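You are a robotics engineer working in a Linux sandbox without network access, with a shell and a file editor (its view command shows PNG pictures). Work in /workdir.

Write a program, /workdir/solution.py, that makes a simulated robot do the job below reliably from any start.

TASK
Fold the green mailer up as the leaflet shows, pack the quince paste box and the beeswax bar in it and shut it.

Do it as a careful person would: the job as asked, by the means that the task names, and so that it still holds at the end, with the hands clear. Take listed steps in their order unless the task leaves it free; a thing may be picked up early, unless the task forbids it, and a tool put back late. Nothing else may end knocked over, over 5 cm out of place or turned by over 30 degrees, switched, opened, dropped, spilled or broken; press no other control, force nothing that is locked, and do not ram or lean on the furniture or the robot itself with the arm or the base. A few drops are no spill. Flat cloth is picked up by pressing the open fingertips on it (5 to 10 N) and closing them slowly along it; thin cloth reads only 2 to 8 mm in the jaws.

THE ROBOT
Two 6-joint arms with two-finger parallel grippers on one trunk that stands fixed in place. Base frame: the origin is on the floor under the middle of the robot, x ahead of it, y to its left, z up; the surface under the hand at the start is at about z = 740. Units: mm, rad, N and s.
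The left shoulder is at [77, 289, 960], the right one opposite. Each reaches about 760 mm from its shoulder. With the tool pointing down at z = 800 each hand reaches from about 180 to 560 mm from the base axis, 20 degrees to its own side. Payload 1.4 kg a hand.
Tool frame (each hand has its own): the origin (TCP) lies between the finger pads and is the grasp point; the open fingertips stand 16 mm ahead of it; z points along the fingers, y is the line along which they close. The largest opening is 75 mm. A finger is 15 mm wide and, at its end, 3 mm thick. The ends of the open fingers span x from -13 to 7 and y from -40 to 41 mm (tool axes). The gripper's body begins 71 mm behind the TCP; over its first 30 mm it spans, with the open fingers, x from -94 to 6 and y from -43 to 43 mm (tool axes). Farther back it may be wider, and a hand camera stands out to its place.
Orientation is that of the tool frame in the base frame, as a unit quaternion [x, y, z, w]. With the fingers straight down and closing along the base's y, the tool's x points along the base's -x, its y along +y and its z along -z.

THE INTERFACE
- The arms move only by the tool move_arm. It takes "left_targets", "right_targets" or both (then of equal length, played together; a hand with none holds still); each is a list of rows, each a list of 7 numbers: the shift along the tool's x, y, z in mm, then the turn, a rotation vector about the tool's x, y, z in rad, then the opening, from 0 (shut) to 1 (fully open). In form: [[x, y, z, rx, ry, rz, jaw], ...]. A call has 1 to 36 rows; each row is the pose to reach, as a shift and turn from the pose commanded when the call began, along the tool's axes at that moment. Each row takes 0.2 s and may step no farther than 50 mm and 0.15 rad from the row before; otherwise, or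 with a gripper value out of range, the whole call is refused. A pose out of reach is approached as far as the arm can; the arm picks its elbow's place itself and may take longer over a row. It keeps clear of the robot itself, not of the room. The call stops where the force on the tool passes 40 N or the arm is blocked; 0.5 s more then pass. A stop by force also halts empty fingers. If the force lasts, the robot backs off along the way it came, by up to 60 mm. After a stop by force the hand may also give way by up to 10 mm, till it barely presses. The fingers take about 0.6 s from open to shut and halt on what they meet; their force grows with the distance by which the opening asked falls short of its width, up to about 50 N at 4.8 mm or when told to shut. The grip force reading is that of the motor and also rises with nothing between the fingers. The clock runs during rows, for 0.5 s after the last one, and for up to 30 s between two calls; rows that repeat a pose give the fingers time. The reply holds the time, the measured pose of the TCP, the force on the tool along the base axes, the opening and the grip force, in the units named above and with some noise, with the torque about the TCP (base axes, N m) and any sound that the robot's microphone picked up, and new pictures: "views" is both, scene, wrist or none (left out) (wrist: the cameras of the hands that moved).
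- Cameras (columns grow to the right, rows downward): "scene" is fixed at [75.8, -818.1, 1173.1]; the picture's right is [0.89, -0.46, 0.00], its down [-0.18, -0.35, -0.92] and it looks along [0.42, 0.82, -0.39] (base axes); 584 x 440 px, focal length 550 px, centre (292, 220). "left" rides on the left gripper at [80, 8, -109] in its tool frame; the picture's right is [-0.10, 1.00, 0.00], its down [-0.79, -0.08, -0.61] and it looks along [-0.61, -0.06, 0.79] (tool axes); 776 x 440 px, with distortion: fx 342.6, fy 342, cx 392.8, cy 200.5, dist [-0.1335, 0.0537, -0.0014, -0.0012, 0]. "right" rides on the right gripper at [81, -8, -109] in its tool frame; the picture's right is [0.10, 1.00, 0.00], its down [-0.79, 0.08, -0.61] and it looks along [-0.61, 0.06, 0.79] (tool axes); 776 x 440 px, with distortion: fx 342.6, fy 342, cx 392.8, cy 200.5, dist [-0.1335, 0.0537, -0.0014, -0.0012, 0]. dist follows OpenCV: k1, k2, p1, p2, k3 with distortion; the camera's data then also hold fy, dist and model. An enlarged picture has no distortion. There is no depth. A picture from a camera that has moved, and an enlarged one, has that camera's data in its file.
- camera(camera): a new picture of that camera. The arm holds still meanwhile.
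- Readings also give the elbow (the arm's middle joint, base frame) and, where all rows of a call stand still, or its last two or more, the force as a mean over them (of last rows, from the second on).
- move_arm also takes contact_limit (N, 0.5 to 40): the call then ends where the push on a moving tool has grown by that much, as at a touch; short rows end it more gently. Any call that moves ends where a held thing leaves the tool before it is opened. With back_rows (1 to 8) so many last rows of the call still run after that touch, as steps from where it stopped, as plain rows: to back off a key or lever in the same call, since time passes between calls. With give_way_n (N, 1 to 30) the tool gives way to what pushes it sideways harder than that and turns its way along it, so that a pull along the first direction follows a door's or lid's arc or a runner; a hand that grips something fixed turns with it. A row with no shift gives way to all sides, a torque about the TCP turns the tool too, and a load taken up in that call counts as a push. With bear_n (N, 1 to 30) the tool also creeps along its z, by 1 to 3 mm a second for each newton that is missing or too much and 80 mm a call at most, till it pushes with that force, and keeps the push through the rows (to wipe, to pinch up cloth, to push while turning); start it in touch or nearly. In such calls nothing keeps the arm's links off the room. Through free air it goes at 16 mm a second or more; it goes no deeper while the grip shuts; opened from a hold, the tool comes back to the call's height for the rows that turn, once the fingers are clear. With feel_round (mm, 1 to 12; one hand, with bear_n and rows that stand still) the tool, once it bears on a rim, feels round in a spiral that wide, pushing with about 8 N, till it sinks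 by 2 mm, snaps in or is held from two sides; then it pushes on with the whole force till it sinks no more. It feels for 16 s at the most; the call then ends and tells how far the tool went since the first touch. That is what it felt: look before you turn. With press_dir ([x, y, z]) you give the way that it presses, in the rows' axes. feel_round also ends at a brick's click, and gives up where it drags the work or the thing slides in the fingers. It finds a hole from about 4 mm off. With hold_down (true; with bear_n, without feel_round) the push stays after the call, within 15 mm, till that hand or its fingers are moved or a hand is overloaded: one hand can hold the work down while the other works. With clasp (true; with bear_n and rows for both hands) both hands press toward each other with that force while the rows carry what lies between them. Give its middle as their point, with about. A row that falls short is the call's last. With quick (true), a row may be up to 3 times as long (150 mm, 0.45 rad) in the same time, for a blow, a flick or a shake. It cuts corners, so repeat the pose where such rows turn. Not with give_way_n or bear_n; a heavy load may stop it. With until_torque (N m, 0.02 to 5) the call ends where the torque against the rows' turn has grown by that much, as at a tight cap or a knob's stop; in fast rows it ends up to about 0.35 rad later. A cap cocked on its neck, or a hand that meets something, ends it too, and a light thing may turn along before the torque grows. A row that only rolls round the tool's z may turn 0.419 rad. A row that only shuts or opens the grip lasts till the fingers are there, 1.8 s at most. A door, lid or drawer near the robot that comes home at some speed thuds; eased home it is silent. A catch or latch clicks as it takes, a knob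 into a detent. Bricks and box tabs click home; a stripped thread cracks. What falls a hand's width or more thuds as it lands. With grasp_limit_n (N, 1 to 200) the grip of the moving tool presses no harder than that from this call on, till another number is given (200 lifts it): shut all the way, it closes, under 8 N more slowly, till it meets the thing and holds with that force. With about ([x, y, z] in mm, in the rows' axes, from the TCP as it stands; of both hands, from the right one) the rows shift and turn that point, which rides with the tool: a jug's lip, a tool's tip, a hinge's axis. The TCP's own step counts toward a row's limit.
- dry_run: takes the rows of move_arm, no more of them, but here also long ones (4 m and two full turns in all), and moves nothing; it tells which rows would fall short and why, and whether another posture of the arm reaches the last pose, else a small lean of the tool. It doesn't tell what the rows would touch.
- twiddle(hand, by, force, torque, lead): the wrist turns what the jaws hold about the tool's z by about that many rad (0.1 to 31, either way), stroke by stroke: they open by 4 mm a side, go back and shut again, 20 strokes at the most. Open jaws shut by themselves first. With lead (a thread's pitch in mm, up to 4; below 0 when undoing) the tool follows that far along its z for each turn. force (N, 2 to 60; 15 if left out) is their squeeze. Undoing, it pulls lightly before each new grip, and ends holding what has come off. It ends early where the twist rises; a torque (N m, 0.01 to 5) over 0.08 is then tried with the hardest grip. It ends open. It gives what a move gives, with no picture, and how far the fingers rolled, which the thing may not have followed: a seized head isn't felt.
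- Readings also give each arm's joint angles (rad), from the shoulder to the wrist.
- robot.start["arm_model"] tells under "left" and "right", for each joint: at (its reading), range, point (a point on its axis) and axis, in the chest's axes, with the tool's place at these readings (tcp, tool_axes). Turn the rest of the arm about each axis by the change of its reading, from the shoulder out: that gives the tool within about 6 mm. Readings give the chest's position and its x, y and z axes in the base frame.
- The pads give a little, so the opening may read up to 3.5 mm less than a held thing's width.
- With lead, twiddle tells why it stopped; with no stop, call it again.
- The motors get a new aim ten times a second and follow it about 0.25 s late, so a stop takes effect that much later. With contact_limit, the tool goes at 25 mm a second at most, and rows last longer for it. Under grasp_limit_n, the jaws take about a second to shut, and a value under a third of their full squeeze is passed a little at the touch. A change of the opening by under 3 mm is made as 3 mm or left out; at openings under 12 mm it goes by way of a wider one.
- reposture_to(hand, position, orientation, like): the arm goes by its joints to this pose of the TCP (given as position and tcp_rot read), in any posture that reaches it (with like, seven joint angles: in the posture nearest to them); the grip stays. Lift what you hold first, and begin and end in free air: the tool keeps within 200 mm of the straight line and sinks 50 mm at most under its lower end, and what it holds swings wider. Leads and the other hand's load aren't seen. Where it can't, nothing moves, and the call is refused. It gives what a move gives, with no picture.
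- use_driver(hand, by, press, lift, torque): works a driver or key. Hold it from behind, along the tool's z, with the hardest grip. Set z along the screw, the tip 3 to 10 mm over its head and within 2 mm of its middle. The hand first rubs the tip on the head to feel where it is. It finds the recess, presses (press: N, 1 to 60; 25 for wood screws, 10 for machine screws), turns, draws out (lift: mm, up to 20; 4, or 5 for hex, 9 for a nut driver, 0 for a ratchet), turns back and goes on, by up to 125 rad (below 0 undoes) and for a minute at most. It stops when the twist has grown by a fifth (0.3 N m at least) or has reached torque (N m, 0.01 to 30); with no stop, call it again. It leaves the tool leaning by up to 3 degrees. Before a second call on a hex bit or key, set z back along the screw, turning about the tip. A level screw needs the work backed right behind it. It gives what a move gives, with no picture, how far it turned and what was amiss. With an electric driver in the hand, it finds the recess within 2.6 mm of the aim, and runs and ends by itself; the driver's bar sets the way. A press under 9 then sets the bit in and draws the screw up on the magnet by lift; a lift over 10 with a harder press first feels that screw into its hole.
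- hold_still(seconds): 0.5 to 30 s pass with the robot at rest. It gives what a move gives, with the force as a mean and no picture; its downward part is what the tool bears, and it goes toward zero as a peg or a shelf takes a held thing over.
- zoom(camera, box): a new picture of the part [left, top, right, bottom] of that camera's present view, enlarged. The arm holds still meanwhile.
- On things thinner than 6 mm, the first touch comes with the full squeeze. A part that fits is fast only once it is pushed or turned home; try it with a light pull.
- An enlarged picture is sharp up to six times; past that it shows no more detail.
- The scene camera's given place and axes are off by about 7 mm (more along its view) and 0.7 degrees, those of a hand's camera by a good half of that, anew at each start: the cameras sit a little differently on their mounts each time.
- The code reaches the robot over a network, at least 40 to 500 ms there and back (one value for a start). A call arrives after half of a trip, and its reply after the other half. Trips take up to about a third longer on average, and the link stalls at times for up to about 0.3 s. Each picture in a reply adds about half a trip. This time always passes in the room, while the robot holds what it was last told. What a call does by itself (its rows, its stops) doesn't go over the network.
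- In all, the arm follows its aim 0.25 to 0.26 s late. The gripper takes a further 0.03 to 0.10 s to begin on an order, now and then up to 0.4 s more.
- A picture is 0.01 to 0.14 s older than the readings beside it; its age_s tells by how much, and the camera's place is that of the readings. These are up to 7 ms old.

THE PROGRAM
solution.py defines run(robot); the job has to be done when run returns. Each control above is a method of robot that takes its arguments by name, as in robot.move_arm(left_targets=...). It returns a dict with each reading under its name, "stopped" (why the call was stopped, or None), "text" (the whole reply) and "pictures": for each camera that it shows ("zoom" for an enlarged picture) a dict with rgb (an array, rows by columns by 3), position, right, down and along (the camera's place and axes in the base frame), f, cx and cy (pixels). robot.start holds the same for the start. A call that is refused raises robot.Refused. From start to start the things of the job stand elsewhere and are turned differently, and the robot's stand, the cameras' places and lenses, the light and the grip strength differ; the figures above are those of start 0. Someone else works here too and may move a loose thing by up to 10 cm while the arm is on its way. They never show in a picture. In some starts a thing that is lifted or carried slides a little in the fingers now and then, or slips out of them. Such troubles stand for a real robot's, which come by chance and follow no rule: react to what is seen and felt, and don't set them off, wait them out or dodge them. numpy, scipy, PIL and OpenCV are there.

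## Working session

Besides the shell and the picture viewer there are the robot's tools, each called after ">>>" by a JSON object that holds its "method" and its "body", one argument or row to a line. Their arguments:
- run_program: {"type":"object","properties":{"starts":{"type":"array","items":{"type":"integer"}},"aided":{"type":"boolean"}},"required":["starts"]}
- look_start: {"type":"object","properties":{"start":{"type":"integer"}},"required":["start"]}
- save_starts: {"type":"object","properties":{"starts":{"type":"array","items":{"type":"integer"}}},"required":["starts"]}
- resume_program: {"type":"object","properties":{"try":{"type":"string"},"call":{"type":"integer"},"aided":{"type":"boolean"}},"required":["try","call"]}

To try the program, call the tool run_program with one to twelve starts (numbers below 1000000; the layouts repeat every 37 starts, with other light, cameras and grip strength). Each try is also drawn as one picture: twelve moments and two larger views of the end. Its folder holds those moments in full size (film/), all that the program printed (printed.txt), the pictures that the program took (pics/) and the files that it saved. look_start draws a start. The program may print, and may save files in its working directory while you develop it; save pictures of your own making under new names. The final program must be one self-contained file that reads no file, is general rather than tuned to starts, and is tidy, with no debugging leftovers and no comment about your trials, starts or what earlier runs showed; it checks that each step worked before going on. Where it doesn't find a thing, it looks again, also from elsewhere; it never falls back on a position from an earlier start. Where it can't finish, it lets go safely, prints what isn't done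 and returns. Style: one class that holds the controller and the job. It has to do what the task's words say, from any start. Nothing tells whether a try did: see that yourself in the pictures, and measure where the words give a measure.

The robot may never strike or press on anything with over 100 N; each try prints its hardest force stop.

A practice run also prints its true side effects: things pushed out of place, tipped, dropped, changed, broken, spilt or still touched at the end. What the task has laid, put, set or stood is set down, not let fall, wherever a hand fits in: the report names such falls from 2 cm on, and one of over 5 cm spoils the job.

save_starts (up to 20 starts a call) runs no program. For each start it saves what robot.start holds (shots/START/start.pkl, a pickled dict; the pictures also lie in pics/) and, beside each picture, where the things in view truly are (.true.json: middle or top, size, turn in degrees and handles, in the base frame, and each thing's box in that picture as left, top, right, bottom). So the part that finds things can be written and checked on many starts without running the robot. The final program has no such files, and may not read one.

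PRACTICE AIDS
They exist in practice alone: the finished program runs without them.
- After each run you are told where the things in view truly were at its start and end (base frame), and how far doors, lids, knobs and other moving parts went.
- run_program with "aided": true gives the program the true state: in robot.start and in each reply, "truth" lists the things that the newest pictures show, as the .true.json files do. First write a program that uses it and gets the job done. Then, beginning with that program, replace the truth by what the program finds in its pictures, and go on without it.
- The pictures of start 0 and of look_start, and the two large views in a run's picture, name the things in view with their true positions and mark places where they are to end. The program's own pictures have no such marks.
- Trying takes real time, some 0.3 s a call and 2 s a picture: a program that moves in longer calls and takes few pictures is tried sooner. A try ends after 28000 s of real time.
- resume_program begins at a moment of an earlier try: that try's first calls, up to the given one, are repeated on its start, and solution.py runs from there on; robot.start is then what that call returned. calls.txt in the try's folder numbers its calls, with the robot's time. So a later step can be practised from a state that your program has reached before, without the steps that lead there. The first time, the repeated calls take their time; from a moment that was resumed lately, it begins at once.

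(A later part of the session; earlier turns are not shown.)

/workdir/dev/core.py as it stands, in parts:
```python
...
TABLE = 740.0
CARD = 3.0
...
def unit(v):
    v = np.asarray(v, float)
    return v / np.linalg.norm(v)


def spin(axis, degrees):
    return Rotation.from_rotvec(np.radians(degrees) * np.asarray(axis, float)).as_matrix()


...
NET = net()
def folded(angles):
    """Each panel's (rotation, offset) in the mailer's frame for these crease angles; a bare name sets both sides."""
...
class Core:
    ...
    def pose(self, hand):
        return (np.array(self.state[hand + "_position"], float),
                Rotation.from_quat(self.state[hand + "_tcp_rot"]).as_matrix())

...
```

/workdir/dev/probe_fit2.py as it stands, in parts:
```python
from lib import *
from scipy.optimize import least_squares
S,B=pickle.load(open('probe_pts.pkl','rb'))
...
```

```bash
cd /workdir; cat solution.py; cat dev/top.py dev/kin.py dev/hand.py dev/mont.py dev/log.sh; ls runs/062_start0 runs/062_start0/pics; cat runs/062_start0/log.txt
```

```text
import sys,pickle
sys.path.insert(0,'/workdir/dev')
from dbg import *
from s5 import *
class J(Dbg,S5): pass
def run(robot):
    j=J(robot); j.look('start',update=True,size=750)
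    out=[]
    j.rest(*HANDS,height=950)
    out.append(robot.zoom(camera='scene',box=[110,160,450,400]))
    for h in HANDS:
        s=SIDE[h]; inw=-s*Y; c=-60
        L=[(330,c+100*s,190,j.leaning(inw,0,0)),(300,c+60*s,170,j.leaning(inw,10,-20)),(400,c+60*s,140,j.leaning(inw,0,10)),(400,c+140*s,110,j.leaning(inw,35,0)),
           (400,c+120*s,100,j.leaning(inw,50,15)),(400,c+90*s,120,j.leaning(inw,66,18)),(400,c,140,j.leaning(inw,-20,10)),(420,c-40*s,130,j.leaning(inw,20,25)),
           (480,c+60*s,150,frame(inw*cos(35)-Z*sin(35),Z)),(420,c,140,frame(-Z+inw*tan(25),-inw)),(400,c+200*s,130,j.leaning(inw,10,0)),(330,c+100*s,190,j.leaning(inw,0,0))]
        for x,y,z,tool in L:
            w=j.place(np.array([x,y,TABLE+z]),tool,OPEN)
            print(h,x,y,z,round(j.slack(h,w[0],w[1]),2))
            try:
                j.move({h:[w]*3},step=48,turn=0.145)
            except robot.Refused as e:
                print('refused',e); j.sync(h); continue
            r=robot.camera(camera=h); r['hand']=h; out.append(r)
        j.rest(h,height=930)
    pickle.dump((robot.start,out),open('cal.pkl','wb'))
import numpy as np,pickle,cv2,sys
def project(c,P):
    d=P-np.array(c['position']); z=d@np.array(c['along']); x=d@np.array(c['right'])/z; y=d@np.array(c['down'])/z
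    r2=x*x+y*y; ok=(z>20)&(r2<2.2)
    if c.get('dist') is not None:
        k1,k2,p1,p2,k3=c['dist']; s=1+k1*r2+k2*r2*r2
        x,y=x*s+2*p1*x*y+p2*(r2+2*x*x),y*s+p1*(r2+2*y*y)+2*p2*x*y
    return c['cx']+c['f']*x,c['cy']+c.get('fy',c['f'])*y,ok
def top(c,s=4):
    X,Y=np.meshgrid(np.arange(1000,0,-s),np.arange(640,-640,-s),indexing='ij')
    u,v,ok=project(c,np.stack([X,Y,np.full(X.shape,741.)],-1))
    im=cv2.remap(np.ascontiguousarray(c['rgb']),u.astype('f'),v.astype('f'),cv2.INTER_LINEAR); im[~ok]=0
    return im
if __name__=='__main__':
    tiles=[]
    for k in range(20):
        s=pickle.load(open(f'/workdir/shots/{k}/start.pkl','rb'))
        im=top(s['pictures']['scene'])
        for h in ('left','right'):
            w=top(s['pictures'][h]); m=(w.astype(int).max(-1)-w.min(-1)>22)|((im.max(-1)<70)&(w.max(-1)>0)); im[m]=w[m]
        for x in (200,400,700): im[(1000-x)//4,::3]=(255,255,0) if x!=400 else (0,255,255)
        im[::3,160]=(0,255,255)
        cv2.putText(im,str(k),(4,18),0,.6,(255,0,255),2); tiles.append(im)
    cv2.imwrite('/workdir/pics/m.png',np.vstack([np.hstack(tiles[i:i+5]) for i in range(0,20,5)])[...,::-1])
import numpy as np
Z=np.array([0,0,1.])
LO=np.array([-2.583,-1.536,0.035,-1.536,-1.536,-2.059]); HI=np.array([3.019,2.059,3.054,1.536,1.536,2.059])
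def ik(h,p,R):
    """joint angles, margin (rad; <0 infeasible), elbow, j4, wrist"""
    s=1 if h=='left' else -1
    W=p-166.7*R[:,2]-43.8*R[:,0]; o=np.array([60,300.*s,960]); d=W-o
    q1=np.arctan2(d[1],d[0]); e=np.array([np.cos(q1),np.sin(q1),0]); n=np.cross(Z,e)
    z=R[:,2]; a=np.arctan2(z@e,z[2])%(2*np.pi); l=e*np.sin(a)+Z*np.cos(a)
    ax5=e*np.cos(a)-Z*np.sin(a)
    q5=np.arctan2(np.cross(l,z)@ax5,l@z)
    q6=np.arctan2(np.cross(ax5,R[:,0])@z,ax5@R[:,0])
    J4=W-74*l; r=(J4-o)@e-20; hh=J4[2]-960; D=np.hypot(r,hh)
    c=(D*D-264**2-252.2**2)/(2*264*252.2)
    if abs(c)>1: return None,-(D-516.2)/100-0.3,None,J4,W
    b=np.arccos(c); q2=np.arctan2(r,hh)-np.arctan2(252.2*np.sin(b),264+252.2*np.cos(b)); q3=b+0.2402
    q=np.array([q1,q2,q3,a-q2-q3,q5,q6])
    m=min((q-LO).min(),(HI-q).min(),b)
    return q,m,o+e*(20+264*np.sin(q2))+Z*264*np.cos(q2),J4,W
if __name__=='__main__':
    import pickle
    from scipy.spatial.transform import Rotation as Rot
    for k in (0,4,7):
        s=pickle.load(open(f'/workdir/shots/{k}/start.pkl','rb'))
        for h in ('left','right'):
            print(np.round(ik(h,np.array(s[h+'_position']),Rot.from_quat(s[h+'_tcp_rot']).as_matrix())[0],3),s[h+'_joint angles'],s['arm_model'][h]['range'][0],s['arm_model'][h]['point'][0],s['chest position'])
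import numpy as np
from kin import ik
def boxpts(lo,hi,s=8):
    g=[np.linspace(a,b,max(2,int((b-a)/s)+1)) for a,b in zip(lo,hi)]
    P=np.stack(np.meshgrid(*g,indexing='ij'),-1).reshape(-1,3)
    return P[((P==lo)|(P==hi)).any(1)]
def cyl(c,ax,r,h0,h1):
    ax=np.array(ax,float); a=np.cross(ax,[.3,.5,.8]); a/=np.linalg.norm(a); b=np.cross(ax,a)
    return np.array([c+ax*h+r*(a*np.cos(t)+b*np.sin(t)) for h in np.linspace(h0,h1,max(2,int((h1-h0)/10))) for t in np.linspace(0,6.28,20)[:-1]])
D=[0,15,30,45,60,70,80]; XL=[-7,-16,-28,-44,-68,-94,-94]; TH=[3,5,7.5,12,18,23,25]
def finger(sg,w):
    o=[]
    for d in np.arange(0,81,4.):
        xl=np.interp(d,D,XL); t=np.interp(d,D,TH)
        for x in np.linspace(xl,7,max(3,int((7-xl)/6))):
            o+= [(x,sg*w/2,16-d),(x,sg*(w/2+t),16-d)]
    return np.array(o)
def hand(jaw,h='right'):
    s=1 if h=='left' else -1
    return dict(f1=finger(1,75*jaw),f2=finger(-1,75*jaw),body=boxpts([-80,-48,-98],[-6,48,-66]),motor=cyl(np.array([-44,0,0.]),[0,0,1],30,-195,-98),
        cam=np.r_[np.array([87,8*s,-119])+boxpts([-14]*3,[14]*3),[(x,0,-125) for x in range(-14,80,8)]])
def arm(h,p,R,jaw):
    o={k:p+v@R.T for k,v in hand(jaw,h).items()}
    q,m,E,J4,W=ik(h,p,R)
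    if q is None: return o,m
    e=np.array([np.cos(q[0]),np.sin(q[0]),0]); n=np.cross([0,0,1.],e); l=(W-J4)/74; a5=np.cross(l,n)
    o['j5']=cyl(W,a5,30,30,85); o['j4']=cyl(J4,n,34,-36,36); f=(J4-E)/np.linalg.norm(J4-E); o['fore']=cyl(E+np.cross(f,n)*20,f,40,0,230)
    return o,m
if __name__=='__main__':
    import pickle,cv2,top
    from scipy.spatial.transform import Rotation as Rot
    T=[]
    for k,h in ((1,'left'),(12,'left'),(15,'right'),(19,'right'),(3,'right'),(10,'left')):
        s=pickle.load(open(f'/workdir/shots/{k}/start.pkl','rb')); c=s['pictures']['scene']
        o,_=arm(h,np.array(s[h+'_position']),Rot.from_quat(s[h+'_tcp_rot']).as_matrix(),1)
        u,v,_=top.project(c,np.concatenate([o[k] for k in o if k!='fore'])); cu,cv=(u.min()+u.max())/2,(v.min()+v.max())/2; z=400/max(np.ptp(u),np.ptp(v))
        im=cv2.warpAffine(np.ascontiguousarray(c['rgb']),np.array([[z,0,250-z*cu],[0,z,230-z*cv]]),(500,460),flags=cv2.INTER_CUBIC)
        im=(255*(im/255)**.6).astype('u1')
        for key,P in o.items():
            u,v,_=top.project(c,P); q=np.c_[250+z*(u-cu),230+z*(v-cv)].astype('i4')
            if key in('f1','f2','cam'):
                for a in q[::3]: cv2.circle(im,tuple(map(int,a)),0,(255,255,0))
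            else: cv2.polylines(im,[cv2.convexHull(q)],True,(255,0,0))
        T.append(im)
    cv2.imwrite('/workdir/pics/m.png',np.vstack([np.hstack(T[:3]),np.hstack(T[3:])])[...,::-1])
import sys,glob
from PIL import Image,ImageDraw
# mont.py out cols scale files...
out,cols,sc=sys.argv[1],int(sys.argv[2]),float(sys.argv[3]); fs=sys.argv[4:]
ims=[Image.open(f).convert('RGB') for f in fs]
w=int(max(i.width for i in ims)*sc);h=int(max(i.height for i in ims)*sc)
W=Image.new('RGB',(w*cols,h*((len(ims)+cols-1)//cols)))
for k,(i,f) in enumerate(zip(ims,fs)):
    i=i.resize((int(i.width*sc),int(i.height*sc)),Image.LANCZOS); ImageDraw.Draw(i).text((3,3),f.split('/')[-1][:-4],fill=(255,255,0))
    W.paste(i,((k%cols)*w,(k//cols)*h))
W.save(out)
#!/bin/bash
# prints log of the newest run(s) and makes a montage of its zooms
cd /workdir; n=$(ls runs | sort -V | tail -1 | cut -d_ -f1); date +%H:%M
for d in runs/${n}_*; do echo == $d; sed -E "${SED:-}" $d/log.txt | cut -c1-${W:-260}; grep -A8 Traceback $d/printed.txt | tail -8; done
python3 dev/mont.py pics/m.png ${1:-4} ${2:-0.7} $(for d in runs/${n}_*; do ls $d/pics/${3:-*zoom.png} | tail -${4:-12}; done)
runs/062_start0:
cal.pkl
calls.txt
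film
film.png
log.txt
pics
printed.txt
solution.py

runs/062_start0/pics:
000_left.json
000_left.png
000_right.json
000_right.png
000_scene.json
000_scene.png
001_zoom.json
001_zoom.png
003_zoom.json
003_zoom.png
006_left.json
006_left.png
008_left.json
008_left.png
010_left.json
010_left.png
013_left.json
013_left.png
015_left.json
015_left.png
017_left.json
017_left.png
020_left.json
020_left.png
022_left.json
022_left.png
025_left.json
025_left.png
027_left.json
027_left.png
029_left.json
029_left.png
032_left.json
032_left.png
035_right.json
035_right.png
038_right.json
038_right.png
040_right.json
040_right.png
042_right.json
042_right.png
045_right.json
045_right.png
047_right.json
047_right.png
049_right.json
049_right.png
052_right.json
052_right.png
055_right.json
055_right.png
058_right.json
058_right.png
060_right.json
060_right.png
063_right.json
063_right.png
# start t None box [433.0, -103.0, 741.0] -14.0 0 {}
left 330 40 190 0.21
left 300 0 170 0.09
left 400 0 140 0.39
left 400 80 110 0.86
left 400 60 100 0.84
left 400 30 120 0.7
left 400 -60 140 -0.42
  !! 17.4 ['left hand out of reach, approached as far as the arm can: row 10 (row 10: joint 4 at its end (1 is at the shoulder); short by 7.0 mm and 0.087 rad)']
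left 420 -100 130 0.89
left 480 0 150 0.01
left 420 -60 140 0.54
  !! 24.1 ['left hand out of reach, approached as far as the arm can: row 1 (row 1: joint 6 at its end (1 is at the shoulder); short by 5.0 mm and 0.14 rad)']
left 400 140 130 0.51
left 330 40 190 0.21
right 330 -160 190 0.31
right 300 -120 170 0.16
right 400 -120 140 0.58
right 400 -200 110 0.65
right 400 -180 100 0.68
right 400 -150 120 0.45
right 400 -60 140 0.12
right 420 -20 130 0.89
right 480 -120 150 0.47
right 420 -60 140 0.64
right 400 -260 130 0.49
right 330 -160 190 0.31
```

```bash
cd /workdir; python3 dev/mont.py pics/m.png 4 0.62 $(ls runs/062_start0/pics/0*_left.png runs/062_start0/pics/0*_right.png | grep -v 000_ | sort | head -24); python3 - <<'E'
import pickle
st,out=pickle.load(open('/workdir/runs/062_start0/cal.pkl','rb'))
print(st.keys()); print(st['arm_model']); r=out[1]; print(r.keys()); print({k:v for k,v in r['pictures']['left'].items() if k!='rgb'}); print({k:v for k,v in out[0]['pictures']['zoom'].items() if k!='rgb'}, out[0]['pictures']['zoom']['rgb'].shape)
print(r['text'])
E
```

```text
dict_keys(['stopped', 'text', 'time', 'left_position', 'left_tcp_rot', 'left_contact_force', 'left_moment', 'left_opening', 'left_finger_force', 'left_joint angles', 'left_elbow', 'right_position', 'right_tcp_rot', 'right_contact_force', 'right_moment', 'right_opening', 'right_finger_force', 'right_joint angles', 'right_elbow', 'chest position', 'chest axes', 'truth', 'pictures', 'arm_model'])
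{'left': {'at': [0.59324, 0.36687, 0.0, 1.4961, 1.27514, 1.5769, 0.58887], 'range': [[-2.58309, 3.01942], [-1.53589, 2.05949], [0.0, 0.0], [0.03491, 3.05433], [-1.53589, 1.53589], [0.03491, 3.10669], [-2.05949, 2.05949]], 'point': [[60.0, 300.0, -40.9], [76.6, 288.8, 0.0], [76.6, 288.8, 0.0], [155.1, 235.9, 246.4], [363.9, 95.0, 233.3], [396.9, 72.8, 159.5], [364.4, 95.0, 124.0]], 'axis': [[0.0, 0.0, -1.0], [0.5591, 0.8291, 0.0], [0.0, 0.0, 0.0], [0.5591, 0.8291, 0.0], [0.5591, 0.8291, 0.0], [0.8291, -0.5591, 0.0035], [-0.0063, -0.0031, 1.0]], 'slides': [False, False, False, False, False, False, False], 'tcp': [321.2, 95.6, -7.2], 'tool_axes': [[-1.0, 0.0045, -0.0063], [0.0045, 1.0, 0.0032], [0.0063, 0.0031, -1.0]]}, 'right': {'at': [0.47909, 0.16476, 0.0, 1.61722, 1.3542, 1.56626, 0.47613], 'range': [[-2.58309, 3.01942], [-1.53589, 2.05949], [0.0, 0.0], [0.03491, 3.05433], [-1.53589, 1.53589], [0.03491, 3.10669], [-2.05949, 2.05949]], 'point': [[60.0, -300.0, -40.9], [77.7, -290.8, 0.0], [77.7, -290.8, 0.0], [116.2, -270.8, 260.4], [339.9, -154.5, 267.7], [375.3, -136.2, 193.9], [340.4, -154.2, 158.4]], 'axis': [[0.0, 0.0, 1.0], [-0.461, 0.8874, 0.0], [0.0, 0.0, 0.0], [-0.461, 0.8874, 0.0], [-0.461, 0.8874, 0.0], [-0.8874, -0.461, -0.0053], [0.0026, 0.0066, -1.0]], 'slides': [False, False, False, False, False, False, False], 'tcp': [296.7, -153.4, 27.3], 'tool_axes': [[-1.0, -0.0031, -0.0026], [-0.0031, 1.0, 0.0065], [0.0026, 0.0066, -1.0]]}}
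dict_keys(['stopped', 'text', 'taken', 'truth', 'pictures', 'hand'])
{'position': array([ 242.5,   52.4, 1057.3]), 'right': array([ 0.1109,  0.9938, -0.002 ]), 'down': array([ 0.7813, -0.086 ,  0.6183]), 'along': array([ 0.6142, -0.0701, -0.786 ]), 'f': 342.6, 'cx': 392.8, 'cy': 200.5, 'fy': 342.0, 'dist': array([-0.1335,  0.0537, -0.0014, -0.0012,  0.    ]), 'model': 'radial', 'age_s': 0.045}
{'position': array([  75.8, -818.1, 1173.1]), 'right': array([ 0.8881, -0.4597,  0.    ]), 'down': array([-0.1794, -0.3466, -0.9207]), 'along': array([ 0.4233,  0.8177, -0.3902]), 'f': 945.3, 'cx': 312.6, 'cy': 116.9, 'age_s': 0.097} (440, 584, 3)
taken
```

View /workdir/pics/m.png

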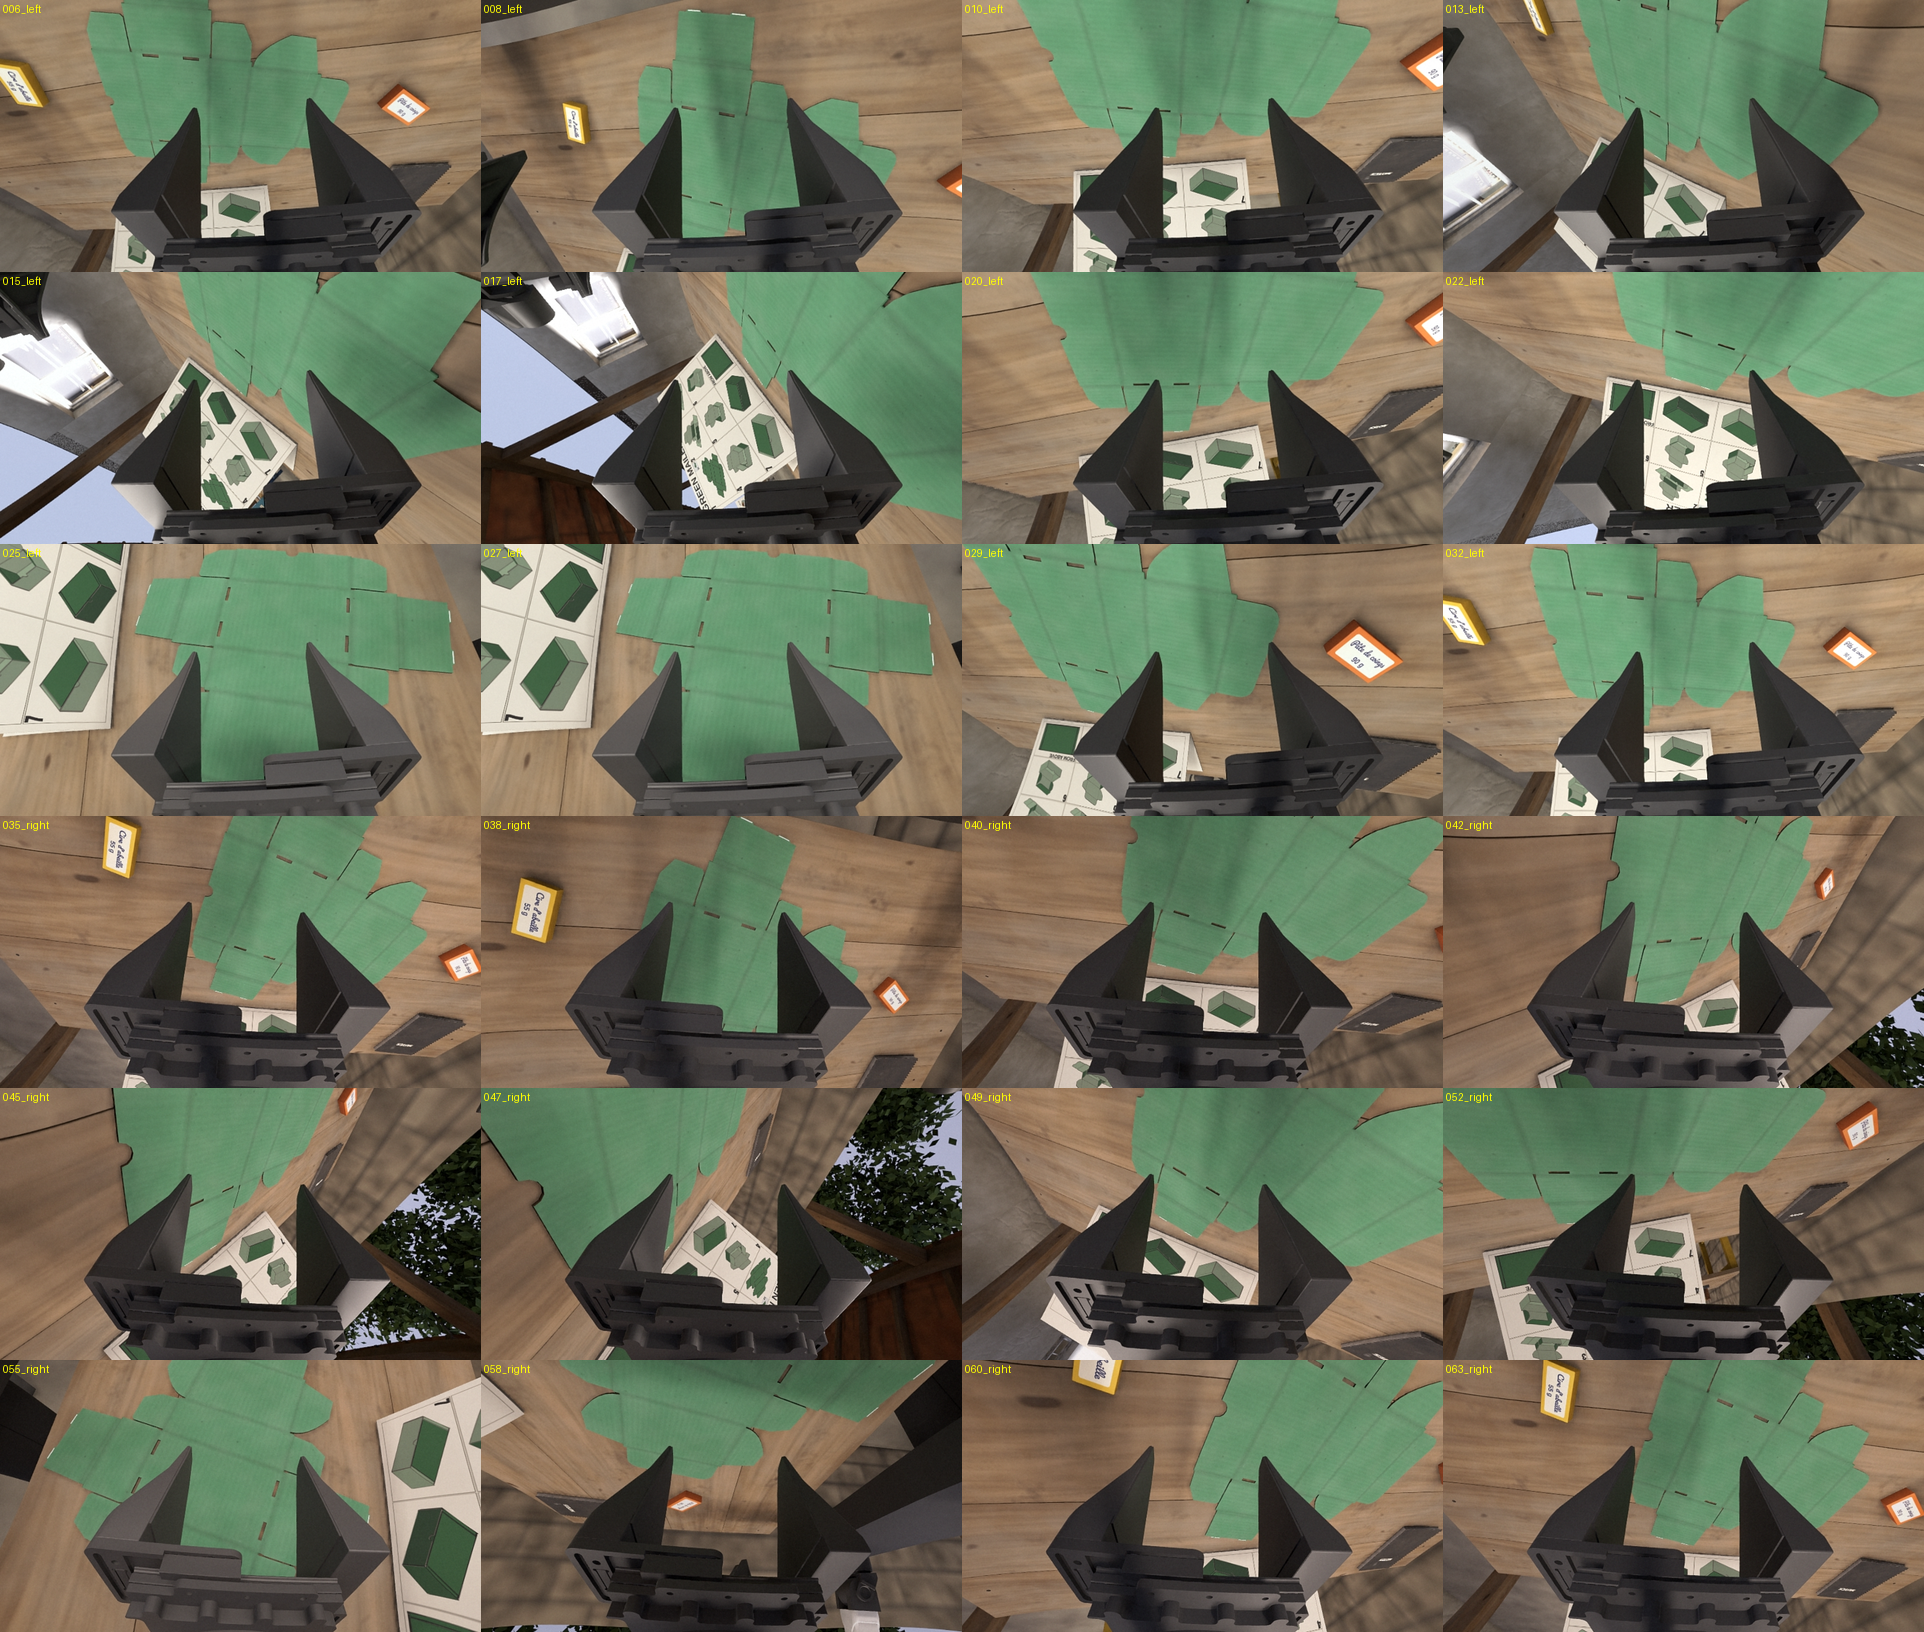

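```bash
cd /workdir; cat > dev/see.py <<'E'
from core import *
from scipy.optimize import least_squares


def greenness(rgb):
    red, green, blue = cv2.split(cv2.GaussianBlur(np.ascontiguousarray(rgb).astype("f"), (0, 0), 0.7))
    return (green - 0.75 * red - 0.25 * blue) / (green + 8)


def sight(picture):
    """A picture with its camera: `axes` holds the picture's right, down and along as columns."""
    axes = Rotation.from_matrix(np.column_stack([picture[k] for k in ("right", "down", "along")])).as_matrix()
    return dict(picture, axes=axes, position=np.array(picture["position"], float),
                green=np.clip((greenness(picture["rgb"]) - 0.08) / 0.16, 0, 1))


def project(view, points):
    """Pixels of base-frame points; NaN for points far outside the lens' field."""
    d = (points - view["position"]) @ view["axes"]
    x, y = d[..., 0] / d[..., 2], d[..., 1] / d[..., 2]
    r2 = x * x + y * y
    k1, k2, p1, p2, _ = view.get("dist", np.zeros(5))
    scale = np.where((d[..., 2] > 10) & (r2 < 4), 1 + k1 * r2 + k2 * r2 * r2, np.nan)
    x, y = x * scale + 2 * p1 * x * y + p2 * (r2 + 2 * x * x), y * scale + p1 * (r2 + 2 * y * y) + 2 * p2 * x * y
    return np.stack([view["cx"] + view["f"] * x, view["cy"] + view.get("fy", view["f"]) * y], -1)


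def sample(image, pixels):
    flat = np.nan_to_num(pixels, nan=-9).reshape(-1, 2)
    return ndimage.map_coordinates(image, flat.T[::-1], order=1, cval=np.nan).reshape(pixels.shape[:-1])


def panel_edges():
    """Points along every panel's border as it lies flat: (panel number, point, outward normal)."""
    found = []
    for number, (*_, corners) in enumerate(NET.values()):
        corners = np.array(corners, float)
        for a, b in zip(corners, np.roll(corners, -1, 0)):
            count = int(np.linalg.norm(b - a) // 6)
            normal = unit(np.cross(np.r_[b - a, 0], Z))
            normal *= np.sign(normal[:2] @ (a - corners.mean(0)))
            found += [(number, np.r_[a + (b - a) * (i + 0.5) / count, 0], normal) for i in range(count)]
    return tuple(map(np.array, zip(*found)))


PANEL, BORDER, OUTWARD = panel_edges()


def stacked(pose, angles):
    """Rotations and offsets of all panels in the base frame, for a mailer at (x, y, yaw)."""
    frames = folded(angles)
    turn = spin(Z, pose[2])
    return (np.array([turn @ frames[name][0] for name in NET]),
            np.array([turn @ frames[name][1] + (*pose[:2], TABLE) for name in NET]))


def first_hit(panels, eye, points):
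    """How far toward each point (1 = at the point) the line of sight meets card; inf where it meets none."""
    nearest = np.full(len(points), np.inf)
    for rotation, offset, (*_, corners) in zip(*panels, NET.values()):
        origin, rays = (eye - offset) @ rotation, (points - eye) @ rotation
        t = (CARD * (origin[2] > CARD / 2) - origin[2]) / rays[:, 2]
        a = np.array(corners, float)
        b = np.roll(a, -1, 0) - a
        off = (origin + rays * t[:, None])[:, None, :2] - a
        sides = b[:, 0] * off[..., 1] - b[:, 1] * off[..., 0]
        inside = (t > 0) & ((sides >= 0).all(1) | (sides <= 0).all(1))
        nearest[inside] = np.minimum(nearest, t)[inside]
    return nearest


def silhouette(view, panels):
    """The border points that should show as an edge between green and something else: (numbers, points on the flat net, pixels, normals)."""
    rotation, offset = panels[0][PANEL], panels[1][PANEL]
    eye = view["position"]
    flat = BORDER + Z * CARD * (((eye - offset) * rotation[:, :, 2]).sum(1) > CARD / 2)[:, None]
    points = np.einsum("nij,nj->ni", rotation, flat) + offset
    out = np.einsum("nij,nj->ni", rotation, OUTWARD)
    along = np.cross(out, rotation[:, :, 2])
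    aside = np.cross(points - eye, along)
    aside *= (np.sign((aside * out).sum(1)) / np.linalg.norm(aside, axis=1))[:, None]
    free = np.isinf(first_hit(panels, eye, points + 2 * aside)) & np.isinf(first_hit(panels, eye, points + 7 * aside))
    pixels = project(view, points)
    tangent = project(view, points + along) - pixels
    normal = tangent[:, ::-1] * (1, -1) / np.linalg.norm(tangent, axis=1)[:, None]
    normal *= np.sign((normal * (project(view, points + aside) - pixels)).sum(1))[:, None]
    keep = np.flatnonzero(free & np.isfinite(sample(view["green"], pixels)) & np.isfinite(normal).all(1))
    return keep, flat[keep], pixels[keep], normal[keep]


def match(view, pixels, normals, reach):
    """Along each normal, the offset of the nearest clear step from green to something else; NaN where there is none."""
    steps = np.arange(-reach - 3, reach + 3.1, 1.0)
    profile = sample(view["green"], pixels[:, None] + normals[:, None] * steps[:, None])
    drop = np.nan_to_num((profile[:, :-6] + profile[:, 1:-5] + profile[:, 2:-4] - profile[:, 4:-2] - profile[:, 5:-1] - profile[:, 6:]) / 3)
    steps = steps[3:-3]
    best = (drop - 0.3 * np.abs(steps) / reach).argmax(1)
    weight = np.maximum(drop - 0.5 * drop[np.arange(len(best)), best][:, None], 1e-9) * (np.abs(steps - steps[best][:, None]) < 3)
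    return np.where(drop[np.arange(len(best)), best] > 0.45, (weight * steps).sum(1) / weight.sum(1), np.nan)
E
sed -i 's/^from scipy.optimize import least_squares/from scipy import ndimage\nfrom scipy.optimize import least_squares/' dev/see.py
cat > dev/cal1.py <<'E'
import pickle,sys
from see import *
import kin
np.set_printoptions(precision=1,suppress=True,linewidth=190)
def moved(view,x):
    return dict(view,position=view['position']+view['axes']@x[:3],axes=view['axes']@Rotation.from_rotvec(np.radians(x[3:6])).as_matrix())
def pnp(view,pose,angles={},reaches=(45,30,20,10,5,3,3)):
    panels=stacked(pose,angles); x=np.zeros(6)
    for reach in reaches:
        v=moved(view,x); keep,flat,px,nm=silhouette(v,panels); off=match(v,px,nm,reach); ok=np.isfinite(off)
        P=(np.einsum('nij,nj->ni',panels[0][PANEL[keep]],flat)+panels[1][PANEL[keep]])[ok]; tg=(px+nm*off[:,None])[ok]; n=nm[ok]
        for it in range(3):
            r=((project(moved(view,x),P)-tg)*n).sum(1); sc=max(reach/6,0.7); w=1/np.sqrt(1+(r/sc)**2)/sc
            f=lambda x: np.r_[np.nan_to_num(((project(moved(view,x),P)-tg)*n).sum(1)*w),x/[6,6,6,2,2,2]]
            s=least_squares(f,x); x=s.x
    r=((project(moved(view,x),P)-tg)*n).sum(1)
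    return x,np.linalg.inv(s.jac.T@s.jac),r,P,len(keep),tg
def draw(v,px,tg):
    im=np.ascontiguousarray(v['rgb']).copy()
    for p in tg: cv2.circle(im,tuple(np.round(p).astype(int)),1,(255,255,0),-1)
    for p in px[np.isfinite(px).all(1)]: cv2.circle(im,tuple(np.round(p).astype(int)),1,(255,0,0),-1)
    return im
if __name__=='__main__':
    res={}
    for k in (0,37,74,111):
        st,out=pickle.load(open(f'/workdir/runs/062_start{k}/cal.pkl','rb'))
        T=[]
        for r in out:
            h=r.get('hand','zoom'); v=sight(r['pictures'][h]); pose=(433,-103,-14)
            x,C,e,P,n,tg=pnp(v,pose)
            print(k,h,x,'sd',np.sqrt(np.diag(C)),len(e),n,'rms %.2f'%np.sqrt(np.median(e*e)))
            res.setdefault(k,[]).append(dict(hand=h,view={a:b for a,b in v.items() if a not in('rgb','green')},x=x,C=C,P=P,e=e))
            im=draw(v,project(v,P),project(moved(v,x),P)); T.append(cv2.resize(im,(480,272),interpolation=cv2.INTER_AREA))
        if k==0: cv2.imwrite('/workdir/pics/m.png',np.vstack([np.hstack(T[i:i+4]) for i in range(1,25,4)])[...,::-1])
    pickle.dump(res,open('/workdir/dev/cal1.pkl','wb'))
E
cd dev; time python3 cal1.py | head -52
```

```text
0 zoom [12.3  5.6  5.   0.1 -0.4 -0.1] sd [1.1 0.6 0.5 0.  0.1 0. ] 217 272 rms 0.33
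0 left [-7.8 -9.   1.5 -2.  -0.7  1.3] sd [0.5 0.4 0.2 0.1 0.1 0. ] 201 246 rms 0.20
0 left [ -5.7 -10.4   5.9  -2.4  -1.1   1.6] sd [0.5 0.7 0.2 0.1 0.1 0. ] 149 281 rms 0.38
0 left [-7.6 -6.9  1.2 -1.7 -0.4  1.1] sd [0.7 0.4 0.2 0.1 0.1 0. ] 153 177 rms 0.20
0 left [-4.7 -9.5  0.9 -1.7 -0.7  2.1] sd [0.3 0.3 0.2 0.1 0.  0. ] 155 193 rms 0.18
0 left [-5.2 -9.6 -0.5 -1.5 -1.1  2.2] sd [0.3 0.3 0.2 0.1 0.  0.1] 138 169 rms 0.20
0 left [-5.2 -8.3 -1.2 -1.6 -1.3  2.1] sd [0.3 0.4 0.3 0.1 0.1 0.1] 95 142 rms 0.18
0 left [-9.6 -7.   1.2 -1.6 -0.5  1.1] sd [0.8 0.5 0.3 0.1 0.1 0. ] 147 176 rms 0.21
0 left [-6.2 -6.6  0.4 -1.2 -0.8  1.6] sd [1.1 1.  0.5 0.2 0.2 0.1] 128 130 rms 0.22
0 left [ 6.5 -5.4  2.8 -0.5 -2.4  1.3] sd [0.7 0.5 0.2 0.1 0.1 0. ] 170 248 rms 0.31
0 left [ 6.5 -5.6  2.7 -0.4 -2.5  1.3] sd [0.7 0.5 0.2 0.1 0.1 0. ] 169 248 rms 0.29
0 left [-5.8 -8.3  0.3 -1.7 -0.4  1.5] sd [0.3 0.4 0.3 0.1 0.  0. ] 157 196 rms 0.19
0 left [-7.5 -8.5  1.4 -1.8 -0.7  1.2] sd [0.5 0.5 0.2 0.1 0.1 0. ] 196 241 rms 0.19
0 right [-4.7  9.7 -0.3  1.2 -0.4 -1.9] sd [0.5 0.8 0.3 0.1 0.1 0. ] 186 229 rms 0.28
0 right [-0.5  8.5 -2.   0.5 -1.4 -1.7] sd [1.1 1.3 0.5 0.2 0.2 0.1] 124 279 rms 0.41
0 right [-6.2  7.9  1.3  1.4 -0.3 -2.1] sd [0.7 0.7 0.4 0.1 0.1 0. ] 160 191 rms 0.25
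0 right [-1.4 10.5  0.8  1.3 -0.3 -0.4] sd [0.7 1.  0.7 0.1 0.1 0. ] 152 192 rms 0.27
0 right [-2.2  7.2  4.2  1.2 -0.5 -0.1] sd [1.  1.6 0.9 0.2 0.1 0.1] 121 157 rms 0.21
0 right [-2.5  8.6  4.3  0.6 -1.1  0.1] sd [1.4 1.5 0.6 0.2 0.2 0.1] 105 149 rms 0.19
0 right [-4.2  7.4  2.4  0.7 -0.5 -2.7] sd [0.5 0.6 0.3 0.1 0.1 0.1] 129 165 rms 0.23
0 right [-8.   4.8  0.8  1.4 -0.4 -2.5] sd [1.1 0.7 0.4 0.1 0.2 0. ] 122 149 rms 0.26
0 right [ 3.4  3.6  1.8 -0.5 -1.6 -0.8] sd [0.7 0.6 0.3 0.1 0.1 0. ] 147 231 rms 0.41
0 right [-3.1  2.7 -2.7  1.2  1.   0.4] sd [1.2 0.5 0.3 0.1 0.2 0.1] 139 146 rms 0.32
0 right [-2.5 10.3 -0.3  1.5  0.2 -0.9] sd [0.6 0.8 0.7 0.1 0.1 0. ] 170 195 rms 0.27
0 right [-4.4  9.7  0.1  1.3 -0.4 -1.9] sd [0.5 0.8 0.3 0.1 0.1 0. ] 187 228 rms 0.27
37 zoom [ 7.   5.5  8.9  0.3 -0.  -0.5] sd [0.9 0.5 0.6 0.  0.1 0. ] 236 265 rms 0.32
37 left [ 1.  -5.5 -1.1 -2.  -0.5  1.4] sd [0.5 0.5 0.2 0.1 0.1 0. ] 195 243 rms 0.26
37 left [ 2.8 -6.8  3.  -2.4 -1.   1.8] sd [0.5 0.8 0.2 0.1 0.1 0.1] 143 281 rms 0.38
37 left [ 0.1 -3.5 -0.9 -1.7 -0.1  1.3] sd [0.7 0.5 0.2 0.1 0.1 0. ] 148 177 rms 0.23
37 left [ 3.6 -5.5 -1.  -1.9 -0.4  2.3] sd [0.3 0.3 0.2 0.1 0.  0. ] 151 193 rms 0.25
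37 left [ 3.  -5.6 -2.4 -1.6 -0.9  2.4] sd [0.3 0.3 0.2 0.1 0.  0.1] 142 173 rms 0.24
37 left [ 3.  -4.5 -3.1 -1.7 -1.1  2.4] sd [0.4 0.4 0.3 0.1 0.1 0.1] 92 143 rms 0.21
37 left [-1.7 -3.5 -1.1 -1.6 -0.2  1.2] sd [0.9 0.5 0.3 0.1 0.1 0. ] 143 175 rms 0.23
37 left [ 2.6 -3.1 -1.4 -1.3 -0.7  1.9] sd [1.1 1.  0.5 0.2 0.2 0.1] 129 131 rms 0.26
37 left [13.2 -1.   1.1 -0.4 -2.2  1.5] sd [0.7 0.5 0.2 0.1 0.1 0. ] 169 251 rms 0.31
37 left [13.3 -1.4  1.1 -0.4 -2.1  1.6] sd [0.7 0.5 0.2 0.1 0.1 0. ] 170 251 rms 0.33
37 left [ 2.2 -5.5 -2.1 -1.9 -0.1  1.8] sd [0.3 0.4 0.3 0.1 0.  0. ] 147 193 rms 0.21
37 left [ 1.3 -5.5 -1.1 -2.  -0.6  1.4] sd [0.5 0.5 0.2 0.1 0.1 0. ] 194 242 rms 0.26
37 right [-6.7  2.8 -7.8  1.7 -0.2 -1.4] sd [0.5 0.7 0.3 0.1 0.1 0. ] 201 238 rms 0.26
37 right [-4.   2.1 -9.1  1.2 -0.9 -1.1] sd [0.9 1.  0.4 0.2 0.1 0.1] 138 279 rms 0.35
37 right [-8.2  1.4 -6.6  2.  -0.2 -1.5] sd [0.6 0.6 0.3 0.1 0.1 0. ] 169 199 rms 0.29
37 right [-4.1  4.  -6.4  1.9 -0.   0.1] sd [0.6 1.  0.5 0.1 0.1 0. ] 164 197 rms 0.23
37 right [-3.5  2.2 -3.9  2.  -0.4  0.5] sd [0.8 1.5 0.8 0.2 0.1 0. ] 128 162 rms 0.18
37 right [-4.1  2.5 -3.3  1.3 -1.   0.7] sd [1.2 1.5 0.6 0.2 0.2 0.1] 95 154 rms 0.23
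37 right [-6.4  0.3 -5.6  1.2 -0.3 -2.1] sd [0.5 0.5 0.2 0.1 0.1 0.1] 142 178 rms 0.25
37 right [-9.3 -1.7 -7.1  2.  -0.4 -1.9] sd [1.  0.6 0.3 0.1 0.1 0. ] 139 156 rms 0.23
37 right [ 2.  -3.5 -6.1  0.1 -1.6 -0.3] sd [0.7 0.5 0.3 0.1 0.1 0. ] 175 246 rms 0.38
37 right [ -6.3  -4.6 -11.5   1.6   1.2   1. ] sd [0.9 0.4 0.2 0.1 0.1 0.1] 149 154 rms 0.28
37 right [-4.8  3.8 -7.5  2.   0.4 -0.4] sd [0.4 0.7 0.5 0.1 0.1 0. ] 186 208 rms 0.25
37 right [-6.8  2.6 -7.9  1.8 -0.3 -1.2] sd [0.5 0.7 0.3 0.1 0.1 0. ] 202 238 rms 0.28
74 zoom [ 5.8 -3.8 -9.2 -0.  -0.2  0.3] sd [1.4 0.8 0.5 0.  0.1 0. ] 192 274 rms 0.33
74 left [ 3.5 -6.5 -1.1 -2.1 -0.7  1.1] sd [0.5 0.5 0.2 0.1 0.1 0. ] 197 241 rms 0.24Exception ignored on flushing sys.stdout:
BrokenPipeError: [Errno 32] Broken pipe

real	0m39.244s
user	0m38.634s
sys	0m0.583s
```

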